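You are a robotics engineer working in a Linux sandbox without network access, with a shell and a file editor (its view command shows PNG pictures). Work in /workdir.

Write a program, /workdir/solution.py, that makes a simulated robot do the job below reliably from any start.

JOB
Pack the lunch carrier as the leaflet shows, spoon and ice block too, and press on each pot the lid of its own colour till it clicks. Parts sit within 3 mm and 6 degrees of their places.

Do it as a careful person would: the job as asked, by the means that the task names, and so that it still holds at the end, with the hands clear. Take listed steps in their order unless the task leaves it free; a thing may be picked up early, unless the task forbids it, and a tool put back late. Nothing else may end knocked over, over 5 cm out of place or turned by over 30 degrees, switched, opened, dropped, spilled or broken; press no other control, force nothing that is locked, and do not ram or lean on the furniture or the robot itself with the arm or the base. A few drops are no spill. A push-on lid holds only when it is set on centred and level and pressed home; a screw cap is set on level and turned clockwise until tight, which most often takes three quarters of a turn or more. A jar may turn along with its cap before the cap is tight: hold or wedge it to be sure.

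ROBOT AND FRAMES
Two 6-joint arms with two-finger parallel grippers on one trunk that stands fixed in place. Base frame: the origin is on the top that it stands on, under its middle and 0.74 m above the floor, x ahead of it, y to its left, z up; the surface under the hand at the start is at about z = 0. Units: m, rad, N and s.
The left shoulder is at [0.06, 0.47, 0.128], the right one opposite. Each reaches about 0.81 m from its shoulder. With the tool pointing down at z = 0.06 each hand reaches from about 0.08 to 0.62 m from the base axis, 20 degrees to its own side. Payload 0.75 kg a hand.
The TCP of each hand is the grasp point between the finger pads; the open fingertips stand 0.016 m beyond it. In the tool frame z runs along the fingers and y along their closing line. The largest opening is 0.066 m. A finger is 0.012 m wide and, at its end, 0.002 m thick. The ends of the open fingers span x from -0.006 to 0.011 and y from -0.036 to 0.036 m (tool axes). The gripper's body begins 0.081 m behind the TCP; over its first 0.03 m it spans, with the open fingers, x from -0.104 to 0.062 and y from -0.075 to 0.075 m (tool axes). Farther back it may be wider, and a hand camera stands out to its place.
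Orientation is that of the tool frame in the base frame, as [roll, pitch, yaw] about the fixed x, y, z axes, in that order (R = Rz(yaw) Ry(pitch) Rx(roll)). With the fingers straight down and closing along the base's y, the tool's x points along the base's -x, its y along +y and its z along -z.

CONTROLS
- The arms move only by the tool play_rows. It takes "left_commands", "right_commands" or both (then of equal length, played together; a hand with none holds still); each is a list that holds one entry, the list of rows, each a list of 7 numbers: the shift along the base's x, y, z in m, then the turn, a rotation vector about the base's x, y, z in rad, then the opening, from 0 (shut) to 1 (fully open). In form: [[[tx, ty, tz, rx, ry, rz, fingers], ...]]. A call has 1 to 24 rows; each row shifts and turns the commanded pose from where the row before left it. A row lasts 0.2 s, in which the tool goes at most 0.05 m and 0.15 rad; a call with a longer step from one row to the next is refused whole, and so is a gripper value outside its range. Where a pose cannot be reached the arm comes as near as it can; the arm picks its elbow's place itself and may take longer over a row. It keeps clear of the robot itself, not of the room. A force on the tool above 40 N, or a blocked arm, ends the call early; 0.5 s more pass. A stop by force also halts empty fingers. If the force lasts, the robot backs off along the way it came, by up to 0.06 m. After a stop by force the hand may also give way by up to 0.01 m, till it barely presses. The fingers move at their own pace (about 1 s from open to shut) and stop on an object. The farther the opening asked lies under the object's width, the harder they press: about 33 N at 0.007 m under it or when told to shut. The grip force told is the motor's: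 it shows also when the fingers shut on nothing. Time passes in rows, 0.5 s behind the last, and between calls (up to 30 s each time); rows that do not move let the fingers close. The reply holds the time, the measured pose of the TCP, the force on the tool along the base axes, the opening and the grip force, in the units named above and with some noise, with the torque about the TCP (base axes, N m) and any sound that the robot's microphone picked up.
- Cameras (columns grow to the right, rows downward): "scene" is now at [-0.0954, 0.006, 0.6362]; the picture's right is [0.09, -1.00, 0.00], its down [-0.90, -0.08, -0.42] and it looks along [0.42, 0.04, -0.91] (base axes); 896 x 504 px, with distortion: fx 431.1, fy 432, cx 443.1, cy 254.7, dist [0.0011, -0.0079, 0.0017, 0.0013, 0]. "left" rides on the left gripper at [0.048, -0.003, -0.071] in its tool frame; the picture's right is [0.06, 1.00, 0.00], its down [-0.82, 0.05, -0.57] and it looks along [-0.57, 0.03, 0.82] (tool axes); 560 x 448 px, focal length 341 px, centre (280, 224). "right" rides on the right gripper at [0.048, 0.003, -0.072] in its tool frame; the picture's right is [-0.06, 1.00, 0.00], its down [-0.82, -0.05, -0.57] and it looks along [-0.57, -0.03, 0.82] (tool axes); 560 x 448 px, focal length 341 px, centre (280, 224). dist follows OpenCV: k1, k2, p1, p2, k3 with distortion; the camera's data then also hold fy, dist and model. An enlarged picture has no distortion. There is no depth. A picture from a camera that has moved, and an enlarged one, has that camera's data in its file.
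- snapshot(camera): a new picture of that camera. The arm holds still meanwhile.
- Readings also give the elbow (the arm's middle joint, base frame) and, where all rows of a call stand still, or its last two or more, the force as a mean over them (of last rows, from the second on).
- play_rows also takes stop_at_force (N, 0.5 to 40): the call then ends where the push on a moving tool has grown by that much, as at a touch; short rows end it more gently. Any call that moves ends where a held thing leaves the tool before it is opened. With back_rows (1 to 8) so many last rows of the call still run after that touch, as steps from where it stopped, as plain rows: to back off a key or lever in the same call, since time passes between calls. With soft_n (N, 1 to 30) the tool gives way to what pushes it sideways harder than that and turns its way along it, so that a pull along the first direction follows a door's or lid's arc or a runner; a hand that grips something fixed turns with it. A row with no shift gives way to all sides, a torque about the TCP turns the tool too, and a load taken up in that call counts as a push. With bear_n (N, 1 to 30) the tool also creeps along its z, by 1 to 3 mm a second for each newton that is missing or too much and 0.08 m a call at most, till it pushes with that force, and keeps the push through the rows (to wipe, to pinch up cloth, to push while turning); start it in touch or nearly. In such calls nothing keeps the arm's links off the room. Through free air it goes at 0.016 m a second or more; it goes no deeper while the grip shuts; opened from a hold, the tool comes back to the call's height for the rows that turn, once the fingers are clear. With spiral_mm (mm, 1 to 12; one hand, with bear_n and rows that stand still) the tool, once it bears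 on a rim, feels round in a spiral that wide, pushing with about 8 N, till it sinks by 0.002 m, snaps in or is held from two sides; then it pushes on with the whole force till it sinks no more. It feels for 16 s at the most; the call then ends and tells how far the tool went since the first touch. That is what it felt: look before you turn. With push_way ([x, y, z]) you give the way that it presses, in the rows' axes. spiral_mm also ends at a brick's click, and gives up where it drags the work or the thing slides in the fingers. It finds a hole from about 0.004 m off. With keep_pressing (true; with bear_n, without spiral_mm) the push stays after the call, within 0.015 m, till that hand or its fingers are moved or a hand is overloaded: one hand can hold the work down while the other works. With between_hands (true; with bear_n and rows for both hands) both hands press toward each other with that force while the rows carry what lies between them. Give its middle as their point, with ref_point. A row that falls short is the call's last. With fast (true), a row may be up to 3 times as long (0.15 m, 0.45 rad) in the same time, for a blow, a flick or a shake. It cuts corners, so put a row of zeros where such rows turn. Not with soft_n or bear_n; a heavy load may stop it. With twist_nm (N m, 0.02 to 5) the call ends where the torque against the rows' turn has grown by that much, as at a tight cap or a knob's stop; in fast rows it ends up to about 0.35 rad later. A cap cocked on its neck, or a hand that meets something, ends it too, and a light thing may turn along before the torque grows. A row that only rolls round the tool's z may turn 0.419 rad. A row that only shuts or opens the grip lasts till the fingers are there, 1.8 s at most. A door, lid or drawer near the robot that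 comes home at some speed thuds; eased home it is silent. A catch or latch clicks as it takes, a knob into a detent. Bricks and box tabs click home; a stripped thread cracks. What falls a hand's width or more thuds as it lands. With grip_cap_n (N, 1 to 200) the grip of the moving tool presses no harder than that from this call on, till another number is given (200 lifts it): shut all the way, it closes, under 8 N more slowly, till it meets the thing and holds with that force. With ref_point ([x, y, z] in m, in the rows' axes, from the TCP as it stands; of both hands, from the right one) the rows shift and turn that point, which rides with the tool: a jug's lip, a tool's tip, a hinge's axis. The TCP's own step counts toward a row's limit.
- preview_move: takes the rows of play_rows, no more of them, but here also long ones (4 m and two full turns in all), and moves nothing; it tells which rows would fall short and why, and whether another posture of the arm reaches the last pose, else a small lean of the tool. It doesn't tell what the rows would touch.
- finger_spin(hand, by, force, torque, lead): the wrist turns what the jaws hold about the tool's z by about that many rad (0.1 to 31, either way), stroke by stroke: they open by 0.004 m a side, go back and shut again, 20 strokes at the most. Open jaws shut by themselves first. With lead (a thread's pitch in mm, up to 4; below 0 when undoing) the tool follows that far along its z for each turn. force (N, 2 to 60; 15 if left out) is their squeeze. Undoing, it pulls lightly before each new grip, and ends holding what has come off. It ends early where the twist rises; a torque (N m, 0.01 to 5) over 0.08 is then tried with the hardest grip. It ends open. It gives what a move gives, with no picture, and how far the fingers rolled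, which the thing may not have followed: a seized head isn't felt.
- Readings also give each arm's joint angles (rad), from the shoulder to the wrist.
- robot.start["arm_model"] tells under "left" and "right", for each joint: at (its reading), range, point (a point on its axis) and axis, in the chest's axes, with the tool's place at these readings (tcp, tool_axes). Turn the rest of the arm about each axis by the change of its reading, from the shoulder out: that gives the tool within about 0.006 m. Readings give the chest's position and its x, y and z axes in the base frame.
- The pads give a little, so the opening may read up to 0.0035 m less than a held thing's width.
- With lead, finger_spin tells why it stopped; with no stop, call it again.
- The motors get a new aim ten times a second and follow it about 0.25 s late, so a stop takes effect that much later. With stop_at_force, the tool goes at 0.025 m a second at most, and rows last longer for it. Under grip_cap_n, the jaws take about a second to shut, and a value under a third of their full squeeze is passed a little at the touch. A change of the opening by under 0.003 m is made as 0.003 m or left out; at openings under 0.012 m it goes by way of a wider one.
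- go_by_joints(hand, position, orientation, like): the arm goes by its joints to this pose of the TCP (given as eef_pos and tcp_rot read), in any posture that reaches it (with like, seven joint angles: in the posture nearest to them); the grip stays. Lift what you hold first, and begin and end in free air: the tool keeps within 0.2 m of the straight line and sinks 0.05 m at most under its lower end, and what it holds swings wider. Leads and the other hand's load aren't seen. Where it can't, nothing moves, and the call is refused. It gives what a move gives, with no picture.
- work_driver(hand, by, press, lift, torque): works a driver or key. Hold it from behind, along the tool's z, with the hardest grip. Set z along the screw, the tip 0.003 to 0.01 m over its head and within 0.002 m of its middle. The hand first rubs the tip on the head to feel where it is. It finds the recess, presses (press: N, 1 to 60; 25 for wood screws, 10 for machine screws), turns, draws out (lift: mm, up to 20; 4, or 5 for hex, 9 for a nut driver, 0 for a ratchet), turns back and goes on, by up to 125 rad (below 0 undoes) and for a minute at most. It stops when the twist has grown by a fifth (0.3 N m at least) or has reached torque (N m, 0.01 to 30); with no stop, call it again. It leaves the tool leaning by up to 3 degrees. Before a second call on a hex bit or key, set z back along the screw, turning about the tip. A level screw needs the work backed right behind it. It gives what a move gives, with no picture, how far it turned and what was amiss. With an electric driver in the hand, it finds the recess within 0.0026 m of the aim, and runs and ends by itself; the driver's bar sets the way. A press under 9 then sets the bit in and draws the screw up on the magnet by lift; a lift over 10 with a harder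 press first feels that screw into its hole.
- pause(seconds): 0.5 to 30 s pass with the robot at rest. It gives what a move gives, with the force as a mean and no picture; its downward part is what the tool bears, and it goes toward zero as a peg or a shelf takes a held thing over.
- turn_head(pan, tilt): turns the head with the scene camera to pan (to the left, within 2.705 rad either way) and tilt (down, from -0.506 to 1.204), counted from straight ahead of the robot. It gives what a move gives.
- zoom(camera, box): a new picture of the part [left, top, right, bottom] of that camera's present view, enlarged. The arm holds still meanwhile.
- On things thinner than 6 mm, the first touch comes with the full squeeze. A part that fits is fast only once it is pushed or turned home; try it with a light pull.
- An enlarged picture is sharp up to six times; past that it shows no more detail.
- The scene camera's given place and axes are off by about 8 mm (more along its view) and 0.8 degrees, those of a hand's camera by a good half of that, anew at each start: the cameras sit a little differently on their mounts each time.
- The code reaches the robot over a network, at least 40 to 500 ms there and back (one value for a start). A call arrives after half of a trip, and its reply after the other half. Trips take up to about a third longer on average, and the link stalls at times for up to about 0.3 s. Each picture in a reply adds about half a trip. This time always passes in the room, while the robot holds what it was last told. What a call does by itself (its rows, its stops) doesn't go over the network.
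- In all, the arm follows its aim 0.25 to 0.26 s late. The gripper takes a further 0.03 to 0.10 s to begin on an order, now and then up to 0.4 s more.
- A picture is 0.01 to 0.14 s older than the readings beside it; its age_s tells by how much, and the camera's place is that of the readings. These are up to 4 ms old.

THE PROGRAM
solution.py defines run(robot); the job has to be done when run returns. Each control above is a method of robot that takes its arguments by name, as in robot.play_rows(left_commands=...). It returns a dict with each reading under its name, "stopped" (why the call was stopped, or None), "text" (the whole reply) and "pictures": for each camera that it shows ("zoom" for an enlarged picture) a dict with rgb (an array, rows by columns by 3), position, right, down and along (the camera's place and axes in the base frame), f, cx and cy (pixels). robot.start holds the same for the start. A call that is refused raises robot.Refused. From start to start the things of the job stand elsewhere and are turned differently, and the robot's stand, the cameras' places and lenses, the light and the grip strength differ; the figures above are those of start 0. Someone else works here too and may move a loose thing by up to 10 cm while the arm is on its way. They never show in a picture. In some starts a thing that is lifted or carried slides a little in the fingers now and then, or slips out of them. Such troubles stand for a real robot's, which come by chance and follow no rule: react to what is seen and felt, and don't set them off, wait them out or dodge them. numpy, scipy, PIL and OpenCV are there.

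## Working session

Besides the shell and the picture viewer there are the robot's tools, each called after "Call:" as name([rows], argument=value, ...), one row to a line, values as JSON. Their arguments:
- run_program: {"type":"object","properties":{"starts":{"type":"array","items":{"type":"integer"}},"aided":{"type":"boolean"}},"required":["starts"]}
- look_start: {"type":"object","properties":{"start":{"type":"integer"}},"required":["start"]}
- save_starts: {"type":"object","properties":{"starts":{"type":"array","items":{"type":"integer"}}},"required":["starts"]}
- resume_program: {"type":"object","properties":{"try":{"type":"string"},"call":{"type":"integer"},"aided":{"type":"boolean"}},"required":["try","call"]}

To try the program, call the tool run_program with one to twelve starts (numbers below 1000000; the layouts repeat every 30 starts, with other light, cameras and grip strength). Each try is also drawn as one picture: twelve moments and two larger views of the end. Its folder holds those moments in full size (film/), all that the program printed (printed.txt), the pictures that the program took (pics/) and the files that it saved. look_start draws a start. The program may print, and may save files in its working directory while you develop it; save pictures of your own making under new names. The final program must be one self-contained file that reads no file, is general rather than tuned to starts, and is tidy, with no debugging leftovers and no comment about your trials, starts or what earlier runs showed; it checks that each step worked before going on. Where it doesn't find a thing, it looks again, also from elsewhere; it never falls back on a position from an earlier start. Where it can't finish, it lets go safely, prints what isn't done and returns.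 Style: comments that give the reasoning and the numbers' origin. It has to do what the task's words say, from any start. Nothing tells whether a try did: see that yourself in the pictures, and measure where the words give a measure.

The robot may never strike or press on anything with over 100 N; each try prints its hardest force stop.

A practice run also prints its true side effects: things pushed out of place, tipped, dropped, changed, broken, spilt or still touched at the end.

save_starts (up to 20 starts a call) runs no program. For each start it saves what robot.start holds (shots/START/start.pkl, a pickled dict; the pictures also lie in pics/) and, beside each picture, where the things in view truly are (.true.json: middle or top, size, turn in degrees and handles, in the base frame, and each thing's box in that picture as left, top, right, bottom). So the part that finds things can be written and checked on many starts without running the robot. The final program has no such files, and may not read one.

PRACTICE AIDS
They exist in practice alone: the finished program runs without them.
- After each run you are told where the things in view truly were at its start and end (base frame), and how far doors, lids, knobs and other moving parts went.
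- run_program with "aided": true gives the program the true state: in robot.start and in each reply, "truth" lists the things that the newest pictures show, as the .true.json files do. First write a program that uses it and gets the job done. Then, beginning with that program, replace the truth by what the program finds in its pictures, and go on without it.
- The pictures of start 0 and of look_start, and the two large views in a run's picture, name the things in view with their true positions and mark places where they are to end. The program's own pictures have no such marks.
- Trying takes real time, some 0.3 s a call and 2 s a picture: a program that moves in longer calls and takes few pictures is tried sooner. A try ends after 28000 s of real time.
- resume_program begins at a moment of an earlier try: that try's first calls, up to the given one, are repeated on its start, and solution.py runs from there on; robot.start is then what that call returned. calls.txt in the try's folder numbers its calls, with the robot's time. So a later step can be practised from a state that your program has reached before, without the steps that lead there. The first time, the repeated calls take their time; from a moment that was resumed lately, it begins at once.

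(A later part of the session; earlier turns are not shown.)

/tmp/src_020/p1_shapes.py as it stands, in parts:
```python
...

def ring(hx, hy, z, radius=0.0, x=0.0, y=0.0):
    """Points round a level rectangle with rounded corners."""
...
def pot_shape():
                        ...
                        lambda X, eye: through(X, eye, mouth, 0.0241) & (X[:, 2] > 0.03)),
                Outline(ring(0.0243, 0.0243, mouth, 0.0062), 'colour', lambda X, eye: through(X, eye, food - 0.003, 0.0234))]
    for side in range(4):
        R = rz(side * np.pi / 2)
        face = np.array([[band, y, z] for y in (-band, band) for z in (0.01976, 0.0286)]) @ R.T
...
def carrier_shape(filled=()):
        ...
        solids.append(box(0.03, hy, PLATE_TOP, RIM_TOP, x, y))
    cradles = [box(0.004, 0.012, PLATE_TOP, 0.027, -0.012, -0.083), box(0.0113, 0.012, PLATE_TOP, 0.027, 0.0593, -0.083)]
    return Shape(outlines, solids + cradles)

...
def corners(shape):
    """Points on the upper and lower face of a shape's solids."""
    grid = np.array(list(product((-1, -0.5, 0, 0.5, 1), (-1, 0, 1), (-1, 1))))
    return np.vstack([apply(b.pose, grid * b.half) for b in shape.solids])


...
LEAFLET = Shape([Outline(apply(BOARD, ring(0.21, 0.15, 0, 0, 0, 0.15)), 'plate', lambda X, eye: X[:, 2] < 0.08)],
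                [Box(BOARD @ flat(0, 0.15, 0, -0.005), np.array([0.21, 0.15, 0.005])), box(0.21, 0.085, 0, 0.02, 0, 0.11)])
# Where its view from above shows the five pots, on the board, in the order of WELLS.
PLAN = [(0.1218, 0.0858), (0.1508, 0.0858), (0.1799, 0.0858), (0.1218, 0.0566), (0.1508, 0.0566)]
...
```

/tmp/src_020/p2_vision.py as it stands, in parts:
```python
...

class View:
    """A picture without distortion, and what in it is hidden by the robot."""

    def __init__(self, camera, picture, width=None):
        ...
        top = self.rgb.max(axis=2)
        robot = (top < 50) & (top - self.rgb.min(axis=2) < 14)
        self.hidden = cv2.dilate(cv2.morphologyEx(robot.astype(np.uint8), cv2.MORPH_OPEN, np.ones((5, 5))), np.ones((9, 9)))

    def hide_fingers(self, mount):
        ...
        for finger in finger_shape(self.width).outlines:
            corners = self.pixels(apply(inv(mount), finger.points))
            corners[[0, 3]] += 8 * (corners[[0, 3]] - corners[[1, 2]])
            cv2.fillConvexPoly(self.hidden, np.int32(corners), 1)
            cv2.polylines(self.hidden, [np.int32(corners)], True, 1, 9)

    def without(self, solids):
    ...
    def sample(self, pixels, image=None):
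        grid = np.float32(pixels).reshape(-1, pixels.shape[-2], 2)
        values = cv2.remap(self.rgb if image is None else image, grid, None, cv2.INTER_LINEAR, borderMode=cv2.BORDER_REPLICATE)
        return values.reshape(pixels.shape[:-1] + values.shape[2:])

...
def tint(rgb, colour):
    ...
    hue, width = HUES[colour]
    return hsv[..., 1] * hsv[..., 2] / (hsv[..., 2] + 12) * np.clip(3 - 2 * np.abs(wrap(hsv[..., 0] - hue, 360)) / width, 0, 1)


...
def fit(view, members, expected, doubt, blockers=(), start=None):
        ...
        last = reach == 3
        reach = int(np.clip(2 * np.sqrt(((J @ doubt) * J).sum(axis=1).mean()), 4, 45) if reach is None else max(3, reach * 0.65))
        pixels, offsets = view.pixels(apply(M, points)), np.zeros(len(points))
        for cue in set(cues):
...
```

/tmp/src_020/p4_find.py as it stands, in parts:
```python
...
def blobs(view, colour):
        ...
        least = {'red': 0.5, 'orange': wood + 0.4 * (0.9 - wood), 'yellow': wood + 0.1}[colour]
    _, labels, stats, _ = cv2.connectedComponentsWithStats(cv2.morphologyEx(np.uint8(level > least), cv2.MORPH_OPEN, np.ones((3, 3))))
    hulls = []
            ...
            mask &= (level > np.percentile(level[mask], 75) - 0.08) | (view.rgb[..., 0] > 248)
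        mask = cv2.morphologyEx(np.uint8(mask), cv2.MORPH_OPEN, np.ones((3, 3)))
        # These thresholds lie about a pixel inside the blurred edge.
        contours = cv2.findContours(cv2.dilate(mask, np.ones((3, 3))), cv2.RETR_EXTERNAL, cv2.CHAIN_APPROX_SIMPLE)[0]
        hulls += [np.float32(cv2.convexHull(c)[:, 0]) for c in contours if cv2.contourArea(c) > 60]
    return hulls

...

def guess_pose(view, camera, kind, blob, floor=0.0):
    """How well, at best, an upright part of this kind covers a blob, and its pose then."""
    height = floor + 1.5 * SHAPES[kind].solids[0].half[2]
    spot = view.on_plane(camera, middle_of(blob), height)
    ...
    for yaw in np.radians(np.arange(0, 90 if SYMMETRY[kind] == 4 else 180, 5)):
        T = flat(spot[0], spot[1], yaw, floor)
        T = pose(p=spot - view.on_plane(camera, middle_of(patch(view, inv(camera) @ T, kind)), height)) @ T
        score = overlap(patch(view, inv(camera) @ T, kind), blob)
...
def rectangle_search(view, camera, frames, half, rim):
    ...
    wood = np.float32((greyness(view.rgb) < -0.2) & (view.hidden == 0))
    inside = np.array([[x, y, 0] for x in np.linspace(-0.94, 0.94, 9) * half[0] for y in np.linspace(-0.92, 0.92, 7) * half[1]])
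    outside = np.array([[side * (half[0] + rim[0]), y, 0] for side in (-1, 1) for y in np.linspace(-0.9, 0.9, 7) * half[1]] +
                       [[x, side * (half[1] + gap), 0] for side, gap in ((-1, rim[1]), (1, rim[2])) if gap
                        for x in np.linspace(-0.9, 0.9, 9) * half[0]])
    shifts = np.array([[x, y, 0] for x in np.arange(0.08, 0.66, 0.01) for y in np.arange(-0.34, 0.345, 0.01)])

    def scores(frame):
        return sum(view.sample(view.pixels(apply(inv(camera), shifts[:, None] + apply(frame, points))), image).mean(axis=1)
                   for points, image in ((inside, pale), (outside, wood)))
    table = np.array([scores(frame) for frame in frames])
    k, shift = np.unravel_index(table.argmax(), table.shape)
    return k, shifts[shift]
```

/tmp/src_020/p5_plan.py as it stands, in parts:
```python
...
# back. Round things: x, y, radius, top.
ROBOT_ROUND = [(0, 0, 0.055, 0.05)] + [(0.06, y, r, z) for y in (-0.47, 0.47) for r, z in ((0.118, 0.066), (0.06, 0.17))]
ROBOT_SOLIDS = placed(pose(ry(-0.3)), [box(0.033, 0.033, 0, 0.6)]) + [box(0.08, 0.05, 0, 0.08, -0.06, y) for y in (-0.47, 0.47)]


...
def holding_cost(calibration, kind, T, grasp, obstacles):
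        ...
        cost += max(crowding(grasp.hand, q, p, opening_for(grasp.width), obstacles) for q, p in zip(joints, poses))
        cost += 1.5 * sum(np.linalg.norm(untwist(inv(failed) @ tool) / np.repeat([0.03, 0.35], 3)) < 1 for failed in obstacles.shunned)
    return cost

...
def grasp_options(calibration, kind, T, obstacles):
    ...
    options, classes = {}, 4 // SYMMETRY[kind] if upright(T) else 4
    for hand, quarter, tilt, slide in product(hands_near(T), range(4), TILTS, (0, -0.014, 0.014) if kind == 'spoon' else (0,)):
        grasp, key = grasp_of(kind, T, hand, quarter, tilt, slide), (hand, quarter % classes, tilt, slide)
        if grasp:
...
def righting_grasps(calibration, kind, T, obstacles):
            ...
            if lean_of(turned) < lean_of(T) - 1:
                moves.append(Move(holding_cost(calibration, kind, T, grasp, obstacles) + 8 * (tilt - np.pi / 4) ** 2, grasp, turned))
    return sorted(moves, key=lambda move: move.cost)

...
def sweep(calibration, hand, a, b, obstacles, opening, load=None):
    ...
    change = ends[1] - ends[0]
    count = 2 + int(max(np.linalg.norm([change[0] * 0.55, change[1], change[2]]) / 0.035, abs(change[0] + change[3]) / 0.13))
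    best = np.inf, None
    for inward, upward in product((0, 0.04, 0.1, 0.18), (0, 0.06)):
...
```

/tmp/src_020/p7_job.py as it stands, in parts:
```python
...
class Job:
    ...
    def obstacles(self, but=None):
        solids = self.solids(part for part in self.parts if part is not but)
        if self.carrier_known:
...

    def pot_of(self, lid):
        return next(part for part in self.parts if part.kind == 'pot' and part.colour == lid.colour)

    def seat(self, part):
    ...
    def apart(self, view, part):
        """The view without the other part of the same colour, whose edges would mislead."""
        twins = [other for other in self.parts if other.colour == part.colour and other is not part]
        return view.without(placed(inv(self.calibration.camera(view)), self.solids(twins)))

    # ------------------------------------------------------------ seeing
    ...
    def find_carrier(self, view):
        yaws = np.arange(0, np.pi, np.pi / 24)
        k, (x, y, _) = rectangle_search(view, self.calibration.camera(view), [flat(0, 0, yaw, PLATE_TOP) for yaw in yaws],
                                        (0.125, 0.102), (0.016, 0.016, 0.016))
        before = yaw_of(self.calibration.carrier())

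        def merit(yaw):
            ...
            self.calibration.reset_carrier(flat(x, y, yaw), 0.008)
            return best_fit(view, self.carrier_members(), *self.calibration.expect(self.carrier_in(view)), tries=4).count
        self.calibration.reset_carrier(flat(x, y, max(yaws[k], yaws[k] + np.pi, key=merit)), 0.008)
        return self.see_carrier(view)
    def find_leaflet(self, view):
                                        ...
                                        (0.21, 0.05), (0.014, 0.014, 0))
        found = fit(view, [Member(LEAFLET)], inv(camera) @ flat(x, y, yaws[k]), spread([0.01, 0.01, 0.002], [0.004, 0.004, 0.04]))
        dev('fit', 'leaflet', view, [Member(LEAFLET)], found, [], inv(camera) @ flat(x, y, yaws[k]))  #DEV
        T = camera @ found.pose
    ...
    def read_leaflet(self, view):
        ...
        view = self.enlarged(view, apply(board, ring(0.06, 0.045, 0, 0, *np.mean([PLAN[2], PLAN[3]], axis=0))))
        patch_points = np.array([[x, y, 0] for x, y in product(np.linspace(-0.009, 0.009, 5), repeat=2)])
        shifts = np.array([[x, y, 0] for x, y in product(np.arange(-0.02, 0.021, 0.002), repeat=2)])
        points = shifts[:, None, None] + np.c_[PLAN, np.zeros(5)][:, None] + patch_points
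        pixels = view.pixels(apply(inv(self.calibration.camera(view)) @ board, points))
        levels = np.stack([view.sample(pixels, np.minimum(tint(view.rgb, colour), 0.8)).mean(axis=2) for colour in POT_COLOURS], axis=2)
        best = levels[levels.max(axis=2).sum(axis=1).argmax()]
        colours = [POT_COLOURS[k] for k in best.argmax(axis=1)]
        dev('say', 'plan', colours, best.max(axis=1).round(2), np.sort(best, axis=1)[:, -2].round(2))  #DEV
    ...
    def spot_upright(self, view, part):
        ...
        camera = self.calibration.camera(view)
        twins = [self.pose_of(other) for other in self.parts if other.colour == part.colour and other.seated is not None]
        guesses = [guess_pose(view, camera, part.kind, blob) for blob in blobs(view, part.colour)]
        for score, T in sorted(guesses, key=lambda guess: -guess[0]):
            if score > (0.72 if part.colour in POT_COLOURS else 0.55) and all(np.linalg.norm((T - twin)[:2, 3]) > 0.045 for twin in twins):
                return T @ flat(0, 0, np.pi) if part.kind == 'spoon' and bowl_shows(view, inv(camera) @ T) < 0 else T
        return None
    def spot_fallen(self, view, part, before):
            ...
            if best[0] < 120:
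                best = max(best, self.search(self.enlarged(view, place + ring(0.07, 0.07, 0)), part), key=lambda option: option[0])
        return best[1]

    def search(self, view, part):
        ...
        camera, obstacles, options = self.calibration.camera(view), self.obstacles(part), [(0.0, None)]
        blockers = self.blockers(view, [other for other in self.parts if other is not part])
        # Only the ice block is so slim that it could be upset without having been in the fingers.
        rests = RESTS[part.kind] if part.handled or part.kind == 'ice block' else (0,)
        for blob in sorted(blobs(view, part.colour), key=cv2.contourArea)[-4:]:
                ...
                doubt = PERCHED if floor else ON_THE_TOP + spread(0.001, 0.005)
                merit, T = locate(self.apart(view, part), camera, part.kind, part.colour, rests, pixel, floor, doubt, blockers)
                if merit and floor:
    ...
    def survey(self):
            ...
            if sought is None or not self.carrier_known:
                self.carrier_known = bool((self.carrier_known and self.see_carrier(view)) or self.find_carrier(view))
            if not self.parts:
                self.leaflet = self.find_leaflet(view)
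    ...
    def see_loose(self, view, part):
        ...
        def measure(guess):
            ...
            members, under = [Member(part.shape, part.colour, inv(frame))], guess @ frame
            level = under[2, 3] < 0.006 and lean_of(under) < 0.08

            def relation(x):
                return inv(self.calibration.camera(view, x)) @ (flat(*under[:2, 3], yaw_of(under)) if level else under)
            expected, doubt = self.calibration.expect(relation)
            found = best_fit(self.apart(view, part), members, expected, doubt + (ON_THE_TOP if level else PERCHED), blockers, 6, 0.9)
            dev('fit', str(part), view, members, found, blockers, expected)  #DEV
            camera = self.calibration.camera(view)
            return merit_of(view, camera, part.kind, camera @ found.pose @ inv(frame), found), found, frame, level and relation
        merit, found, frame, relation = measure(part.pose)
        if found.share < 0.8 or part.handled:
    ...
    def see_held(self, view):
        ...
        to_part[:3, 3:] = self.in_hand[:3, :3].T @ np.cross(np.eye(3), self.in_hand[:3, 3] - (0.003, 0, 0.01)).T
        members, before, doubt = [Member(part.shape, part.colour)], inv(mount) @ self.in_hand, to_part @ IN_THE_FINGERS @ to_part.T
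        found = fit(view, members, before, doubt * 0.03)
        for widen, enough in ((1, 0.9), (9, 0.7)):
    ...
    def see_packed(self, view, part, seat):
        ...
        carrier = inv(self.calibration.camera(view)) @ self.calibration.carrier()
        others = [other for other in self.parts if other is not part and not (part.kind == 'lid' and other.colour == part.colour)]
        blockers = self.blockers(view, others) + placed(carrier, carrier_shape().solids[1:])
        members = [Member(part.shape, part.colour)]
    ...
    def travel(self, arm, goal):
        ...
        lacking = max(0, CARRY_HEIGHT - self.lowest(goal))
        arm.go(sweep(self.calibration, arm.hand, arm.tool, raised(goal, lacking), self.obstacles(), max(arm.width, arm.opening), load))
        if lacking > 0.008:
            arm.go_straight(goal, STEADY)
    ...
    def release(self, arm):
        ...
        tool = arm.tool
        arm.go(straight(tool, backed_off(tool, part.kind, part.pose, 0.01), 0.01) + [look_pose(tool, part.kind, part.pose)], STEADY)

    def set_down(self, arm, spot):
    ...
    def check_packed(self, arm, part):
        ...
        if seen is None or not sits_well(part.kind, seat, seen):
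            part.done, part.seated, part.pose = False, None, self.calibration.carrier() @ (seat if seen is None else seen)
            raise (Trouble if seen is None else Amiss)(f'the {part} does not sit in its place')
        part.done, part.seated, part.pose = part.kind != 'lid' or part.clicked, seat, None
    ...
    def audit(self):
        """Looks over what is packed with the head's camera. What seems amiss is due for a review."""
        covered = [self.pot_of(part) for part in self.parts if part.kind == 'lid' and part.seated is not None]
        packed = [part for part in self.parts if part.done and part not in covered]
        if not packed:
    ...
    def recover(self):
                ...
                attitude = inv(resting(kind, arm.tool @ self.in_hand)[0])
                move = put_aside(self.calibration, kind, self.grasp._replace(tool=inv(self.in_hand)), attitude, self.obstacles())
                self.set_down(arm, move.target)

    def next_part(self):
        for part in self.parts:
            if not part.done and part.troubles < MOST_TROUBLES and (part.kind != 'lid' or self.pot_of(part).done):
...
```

```bash
cd /workdir; cat > /tmp/tidy.py <<'EOF'
import sys; sys.path.insert(0,'/workdir/dev')
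from ed import *
sub('p1_shapes.py',[
("""                Outline(ring(0.0243, 0.0243, mouth, 0.0062), 'colour', lambda X, eye: through(X, eye, food - 0.003, 0.0234))]
""","""                Outline(ring(0.0243, 0.0243, mouth, 0.0062), 'colour',
                        lambda X, eye: through(X, eye, food - 0.003, 0.0234))]
"""),
("""    cradles = [box(0.004, 0.012, PLATE_TOP, 0.027, -0.012, -0.083), box(0.0113, 0.012, PLATE_TOP, 0.027, 0.0593, -0.083)]
""","""    cradles = [box(hx, 0.012, PLATE_TOP, 0.027, x, -0.083) for hx, x in ((0.004, -0.012), (0.0113, 0.0593))]
"""),
("""                [Box(BOARD @ flat(0, 0.15, 0, -0.005), np.array([0.21, 0.15, 0.005])), box(0.21, 0.085, 0, 0.02, 0, 0.11)])
""","""                placed(BOARD, [box(0.21, 0.15, -0.01, 0, 0, 0.15)]) + [box(0.21, 0.085, 0, 0.02, 0, 0.11)])
"""),
])
sub('p2_vision.py',[
("""        robot = (top < 50) & (top - self.rgb.min(axis=2) < 14)
        self.hidden = cv2.dilate(cv2.morphologyEx(robot.astype(np.uint8), cv2.MORPH_OPEN, np.ones((5, 5))), np.ones((9, 9)))
""","""        self.hidden = cv2.dilate(despeckled((top < 50) & (top - self.rgb.min(axis=2) < 14), 5), np.ones((9, 9)))
"""),
("""class View:
""","""def despeckled(mask, size=3):
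    return cv2.morphologyEx(np.uint8(mask), cv2.MORPH_OPEN, np.ones((size, size)))


class View:
"""),
("""        values = cv2.remap(self.rgb if image is None else image, grid, None, cv2.INTER_LINEAR, borderMode=cv2.BORDER_REPLICATE)
""","""        image = self.rgb if image is None else image
        values = cv2.remap(image, grid, None, cv2.INTER_LINEAR, borderMode=cv2.BORDER_REPLICATE)
"""),
("""    return hsv[..., 1] * hsv[..., 2] / (hsv[..., 2] + 12) * np.clip(3 - 2 * np.abs(wrap(hsv[..., 0] - hue, 360)) / width, 0, 1)
""","""    match = np.clip(3 - 2 * np.abs(wrap(hsv[..., 0] - hue, 360)) / width, 0, 1)
    return match * hsv[..., 1] * hsv[..., 2] / (hsv[..., 2] + 12)
"""),
("""        reach = int(np.clip(2 * np.sqrt(((J @ doubt) * J).sum(axis=1).mean()), 4, 45) if reach is None else max(3, reach * 0.65))
""","""        if reach is None:
            reach = int(np.clip(2 * np.sqrt(((J @ doubt) * J).sum(axis=1).mean()), 4, 45))
        else:
            reach = max(3, int(reach * 0.65))
"""),
("""            corners = self.pixels(apply(inv(mount), finger.points))
            corners[[0, 3]] += 8 * (corners[[0, 3]] - corners[[1, 2]])
            cv2.fillConvexPoly(self.hidden, np.int32(corners), 1)
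            cv2.polylines(self.hidden, [np.int32(corners)], True, 1, 9)
""","""            polygon = self.pixels(apply(inv(mount), finger.points))
            polygon[[0, 3]] += 8 * (polygon[[0, 3]] - polygon[[1, 2]])
            cv2.fillConvexPoly(self.hidden, np.int32(polygon), 1)
            cv2.polylines(self.hidden, [np.int32(polygon)], True, 1, 9)
"""),
])
sub('p4_find.py',[
("""cv2.connectedComponentsWithStats(cv2.morphologyEx(np.uint8(level > least), cv2.MORPH_OPEN, np.ones((3, 3))))""","""cv2.connectedComponentsWithStats(despeckled(level > least))"""),
("""        mask = cv2.morphologyEx(np.uint8(mask), cv2.MORPH_OPEN, np.ones((3, 3)))
        # These thresholds lie about a pixel inside the blurred edge.
        contours = cv2.findContours(cv2.dilate(mask, np.ones((3, 3))), cv2.RETR_EXTERNAL, cv2.CHAIN_APPROX_SIMPLE)[0]
""","""        # These thresholds lie about a pixel inside the blurred edge.
        mask = cv2.dilate(despeckled(mask), np.ones((3, 3)))
        contours = cv2.findContours(mask, cv2.RETR_EXTERNAL, cv2.CHAIN_APPROX_SIMPLE)[0]
"""),
("def guess_pose(view, camera, kind, blob, floor=0.0):","def guess_pose(view, camera, kind, blob):"),
("    height = floor + 1.5 * SHAPES","    height = 1.5 * SHAPES"),
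("        T = flat(spot[0], spot[1], yaw, floor)\n","        T = flat(spot[0], spot[1], yaw)\n"),
("""    inside = np.array([[x, y, 0] for x in np.linspace(-0.94, 0.94, 9) * half[0] for y in np.linspace(-0.92, 0.92, 7) * half[1]])
    outside = np.array([[side * (half[0] + rim[0]), y, 0] for side in (-1, 1) for y in np.linspace(-0.9, 0.9, 7) * half[1]] +
                       [[x, side * (half[1] + gap), 0] for side, gap in ((-1, rim[1]), (1, rim[2])) if gap
                        for x in np.linspace(-0.9, 0.9, 9) * half[0]])
    shifts = np.array([[x, y, 0] for x in np.arange(0.08, 0.66, 0.01) for y in np.arange(-0.34, 0.345, 0.01)])

    def scores(frame):
        return sum(view.sample(view.pixels(apply(inv(camera), shifts[:, None] + apply(frame, points))), image).mean(axis=1)
                   for points, image in ((inside, pale), (outside, wood)))
    table = np.array([scores(frame) for frame in frames])
""","""    xs, ys = np.linspace(-1, 1, 9) * half[0], np.linspace(-1, 1, 7) * half[1]
    inside = grid(0.94 * xs, 0.92 * ys)
    beyond = [side * (half[1] + gap) for side, gap in ((-1, rim[1]), (1, rim[2])) if gap]
    outside = np.vstack([grid([-half[0] - rim[0], half[0] + rim[0]], 0.9 * ys), grid(0.9 * xs, beyond)])
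    shifts = grid(np.arange(0.08, 0.66, 0.01), np.arange(-0.34, 0.345, 0.01))

    def share(image, points):
        return view.sample(view.pixels(apply(inv(camera), shifts[:, None] + points)), image).mean(axis=1)
    table = np.array([share(pale, apply(frame, inside)) + share(wood, apply(frame, outside)) for frame in frames])
"""),
])
sub('p1_shapes.py',[
('''def ring(hx''','''def grid(xs, ys, zs=(0,)):
    return np.array(list(product(xs, ys, zs)), float)


def ring(hx'''),
("""    grid = np.array(list(product((-1, -0.5, 0, 0.5, 1), (-1, 0, 1), (-1, 1))))
    return np.vstack([apply(b.pose, grid * b.half) for b in shape.solids])
""","""    return np.vstack([apply(b.pose, grid((-1, -0.5, 0, 0.5, 1), (-1, 0, 1), (-1, 1)) * b.half) for b in shape.solids])
"""),
])
sub('p2_vision.py',[
("""        grid = np.float32(pixels).reshape(-1, pixels.shape[-2], 2)
""","""        table = np.float32(pixels).reshape(-1, pixels.shape[-2], 2)
"""),
("cv2.remap(image, grid, None","cv2.remap(image, table, None"),
])
sub('p5_plan.py',[
("""ROBOT_ROUND = [(0, 0, 0.055, 0.05)] + [(0.06, y, r, z) for y in (-0.47, 0.47) for r, z in ((0.118, 0.066), (0.06, 0.17))]
ROBOT_SOLIDS = placed(pose(ry(-0.3)), [box(0.033, 0.033, 0, 0.6)]) + [box(0.08, 0.05, 0, 0.08, -0.06, y) for y in (-0.47, 0.47)]
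""","""ROBOT_ROUND = ([(0, 0, 0.055, 0.05)] +
               [(0.06, y, radius, top) for y in (-0.47, 0.47) for radius, top in ((0.118, 0.066), (0.06, 0.17))])
ROBOT_SOLIDS = (placed(pose(ry(-0.3)), [box(0.033, 0.033, 0, 0.6)]) +
                [box(0.08, 0.05, 0, 0.08, -0.06, y) for y in (-0.47, 0.47)])
"""),
("""        cost += 1.5 * sum(np.linalg.norm(untwist(inv(failed) @ tool) / np.repeat([0.03, 0.35], 3)) < 1 for failed in obstacles.shunned)
""","""        near = np.repeat([0.03, 0.35], 3)
        cost += 1.5 * sum(np.linalg.norm(untwist(inv(failed) @ tool) / near) < 1 for failed in obstacles.shunned)
"""),
("""    for hand, quarter, tilt, slide in product(hands_near(T), range(4), TILTS, (0, -0.014, 0.014) if kind == 'spoon' else (0,)):
""","""    slides = (0, -0.014, 0.014) if kind == 'spoon' else (0,)
    for hand, quarter, tilt, slide in product(hands_near(T), range(4), TILTS, slides):
"""),
("""                moves.append(Move(holding_cost(calibration, kind, T, grasp, obstacles) + 8 * (tilt - np.pi / 4) ** 2, grasp, turned))
""","""                cost = holding_cost(calibration, kind, T, grasp, obstacles) + 8 * (tilt - np.pi / 4) ** 2
                moves.append(Move(cost, grasp, turned))
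"""),
("""    count = 2 + int(max(np.linalg.norm([change[0] * 0.55, change[1], change[2]]) / 0.035, abs(change[0] + change[3]) / 0.13))
""","""    count = 2 + int(max(np.linalg.norm(change[:3] * [0.55, 1, 1]) / 0.035, abs(change[0] + change[3]) / 0.13))
"""),
])
sub('p7_job.py',[
("""        k, (x, y, _) = rectangle_search(view, self.calibration.camera(view), [flat(0, 0, yaw, PLATE_TOP) for yaw in yaws],
                                        (0.125, 0.102), (0.016, 0.016, 0.016))
""","""        frames = [flat(0, 0, yaw, PLATE_TOP) for yaw in yaws]
        k, (x, y, _) = rectangle_search(view, self.calibration.camera(view), frames, (0.125, 0.102), [0.016] * 3)
"""),
("""            return best_fit(view, self.carrier_members(), *self.calibration.expect(self.carrier_in(view)), tries=4).count
""","""            expected, doubt = self.calibration.expect(self.carrier_in(view))
            return best_fit(view, self.carrier_members(), expected, doubt, tries=4).count
"""),
("""        found = fit(view, [Member(LEAFLET)], inv(camera) @ flat(x, y, yaws[k]), spread([0.01, 0.01, 0.002], [0.004, 0.004, 0.04]))
""","""        doubt = spread([0.01, 0.01, 0.002], [0.004, 0.004, 0.04])
        found = fit(view, [Member(LEAFLET)], inv(camera) @ flat(x, y, yaws[k]), doubt)
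"""),
("""        patch_points = np.array([[x, y, 0] for x, y in product(np.linspace(-0.009, 0.009, 5), repeat=2)])
        shifts = np.array([[x, y, 0] for x, y in product(np.arange(-0.02, 0.021, 0.002), repeat=2)])
        points = shifts[:, None, None] + np.c_[PLAN, np.zeros(5)][:, None] + patch_points
""","""        # The five squares are sampled together, at whichever shift shows the most colour in all of them.
        square, steps = np.linspace(-0.009, 0.009, 5), np.arange(-0.02, 0.021, 0.002)
        points = grid(steps, steps)[:, None, None] + np.c_[PLAN, np.zeros(5)][:, None] + grid(square, square)
"""),
("""        levels = np.stack([view.sample(pixels, np.minimum(tint(view.rgb, colour), 0.8)).mean(axis=2) for colour in POT_COLOURS], axis=2)
""","""        levels = np.stack([view.sample(pixels, np.minimum(tint(view.rgb, colour), 0.8)).mean(axis=2)
                           for colour in POT_COLOURS], axis=2)
"""),
("""        twins = [self.pose_of(other) for other in self.parts if other.colour == part.colour and other.seated is not None]
""","""        packed = [self.pose_of(twin) for twin in self.twins(part) if twin.seated is not None]
        least = 0.72 if part.colour in POT_COLOURS else 0.55
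"""),
("""            if score > (0.72 if part.colour in POT_COLOURS else 0.55) and all(np.linalg.norm((T - twin)[:2, 3]) > 0.045 for twin in twins):
""","""            if score > least and all(np.linalg.norm((T - twin)[:2, 3]) > 0.045 for twin in packed):
"""),
('''    def pot_of(self, lid):
        return next(part for part in self.parts if part.kind == 'pot' and part.colour == lid.colour)
''','''    def others(self, part):
        return [other for other in self.parts if other is not part]

    def twins(self, part):
        """A pot's lid, or a lid's pot; none for the other parts."""
        return [other for other in self.others(part) if other.colour == part.colour]
'''),
("""        twins = [other for other in self.parts if other.colour == part.colour and other is not part]
        return view.without(placed(inv(self.calibration.camera(view)), self.solids(twins)))
""","""        return view.without(placed(inv(self.calibration.camera(view)), self.solids(self.twins(part))))
"""),
("self.solids(part for part in self.parts if part is not but)","self.solids(self.others(but))"),
("""                best = max(best, self.search(self.enlarged(view, place + ring(0.07, 0.07, 0)), part), key=lambda option: option[0])
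""","""                found = self.search(self.enlarged(view, place + ring(0.07, 0.07, 0)), part)
                best = max(best, found, key=lambda option: option[0])
"""),
("""        blockers = self.blockers(view, [other for other in self.parts if other is not part])
        # Only the ice""","""        blockers, alone = self.blockers(view, self.others(part)), self.apart(view, part)
        # Only the ice"""),
("locate(self.apart(view, part), camera,","locate(alone, camera,"),
("""                self.carrier_known = bool((self.carrier_known and self.see_carrier(view)) or self.find_carrier(view))
""","""                self.carrier_known = bool((self.carrier_known and self.see_carrier(view)) or self.find_carrier(view))
"""),
("""        blockers = self.blockers(view, [other for other in self.parts if other is not part])

        def measure""","""        blockers, alone = self.blockers(view, self.others(part)), self.apart(view, part)

        def measure"""),
("""            level = under[2, 3] < 0.006 and lean_of(under) < 0.08

            def relation(x):
                return inv(self.calibration.camera(view, x)) @ (flat(*under[:2, 3], yaw_of(under)) if level else under)
""","""            level = under[2, 3] < 0.006 and lean_of(under) < 0.08
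            if level:
                under = flat(*under[:2, 3], yaw_of(under))

            def relation(x):
                return inv(self.calibration.camera(view, x)) @ under
"""),
("""best_fit(self.apart(view, part), members, expected, doubt + (ON_THE_TOP if level else PERCHED), blockers, 6, 0.9)""","""best_fit(alone, members, expected, doubt + (ON_THE_TOP if level else PERCHED), blockers, 6, 0.9)"""),
("""            return merit_of(view, camera, part.kind, camera @ found.pose @ inv(frame), found), found, frame, level and relation
""","""            merit = merit_of(view, camera, part.kind, camera @ found.pose @ inv(frame), found)
            return merit, found, frame, relation if level else None
"""),
("""        members, before, doubt = [Member(part.shape, part.colour)], inv(mount) @ self.in_hand, to_part @ IN_THE_FINGERS @ to_part.T
""","""        members, before = [Member(part.shape, part.colour)], inv(mount) @ self.in_hand
        doubt = to_part @ IN_THE_FINGERS @ to_part.T
"""),
("""        others = [other for other in self.parts if other is not part and not (part.kind == 'lid' and other.colour == part.colour)]
""","""        others = [other for other in self.others(part) if part.kind != 'lid' or other not in self.twins(part)]
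"""),
("""        arm.go(sweep(self.calibration, arm.hand, arm.tool, raised(goal, lacking), self.obstacles(), max(arm.width, arm.opening), load))
""","""        opening = max(arm.width, arm.opening)
        arm.go(sweep(self.calibration, arm.hand, arm.tool, raised(goal, lacking), self.obstacles(), opening, load))
"""),
("""        arm.go(straight(tool, backed_off(tool, part.kind, part.pose, 0.01), 0.01) + [look_pose(tool, part.kind, part.pose)], STEADY)
""","""        clear = backed_off(tool, part.kind, part.pose, 0.01)
        arm.go(straight(tool, clear, 0.01) + [look_pose(tool, part.kind, part.pose)], STEADY)
"""),
("""            part.done, part.seated, part.pose = False, None, self.calibration.carrier() @ (seat if seen is None else seen)
""","""            part.done, part.seated = False, None
            part.pose = self.calibration.carrier() @ (seat if seen is None else seen)
"""),
("""        covered = [self.pot_of(part) for part in self.parts if part.kind == 'lid' and part.seated is not None]
""","""        covered = [self.twins(part)[0] for part in self.parts if part.kind == 'lid' and part.seated is not None]
"""),
("(part.kind != 'lid' or self.pot_of(part).done)","(part.kind != 'lid' or self.twins(part)[0].done)"),
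("""                move = put_aside(self.calibration, kind, self.grasp._replace(tool=inv(self.in_hand)), attitude, self.obstacles())
                self.set_down(arm, move.target)
""","""                grasp = self.grasp._replace(tool=inv(self.in_hand))
                self.set_down(arm, put_aside(self.calibration, kind, grasp, attitude, self.obstacles()).target)
"""),
("""    error = untwist(inv(seat) @ T)
    return np.hypot(*error[:2]) < (0.0025 if kind == 'spoon' else 0.004) and abs(error[2]) < 0.0045 and np.linalg.norm(error[3:]) < 0.1
""","""    error, limit = untwist(inv(seat) @ T), 0.0025 if kind == 'spoon' else 0.004
    return np.hypot(*error[:2]) < limit and abs(error[2]) < 0.0045 and np.linalg.norm(error[3:]) < 0.1
"""),
])
EOF
python /tmp/tidy.py && python dev/build.py && awk 'length($0)>120 {print NR": "length($0)": "$0}' dev/sol.py; python -c "
import sys; sys.path.insert(0,'/workdir/dev'); import sol; print(sol.LEAFLET.solids[0])"
```

```text
1371: 121:                 self.parts = [Part(kind, colour, well) for kind in ('pot', 'lid') for well, colour in enumerate(colours)]
Box(pose=array([[ 1.        ,  0.        ,  0.        ,  0.        ],
       [ 0.        ,  0.49394187, -0.86949493,  0.07843875],
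       [ 0.        ,  0.86949493,  0.49394187,  0.13195453],
       [ 0.        ,  0.        ,  0.        ,  1.        ]]), half=array([0.21 , 0.15 , 0.005]))
```

```bash
cd /workdir; python - <<'EOF'
import sys; sys.path.insert(0,'/workdir/dev')
from ed import *
sub('p7_job.py',[("self.parts = [Part(kind, colour, well) for kind in ('pot', 'lid') for well, colour in enumerate(colours)]","self.parts = [Part(kind, colours[well], well) for kind in ('pot', 'lid') for well in range(5)]")])
EOF
python dev/build.py; python -m py_compile solution.py
```

```text
(no output)
```

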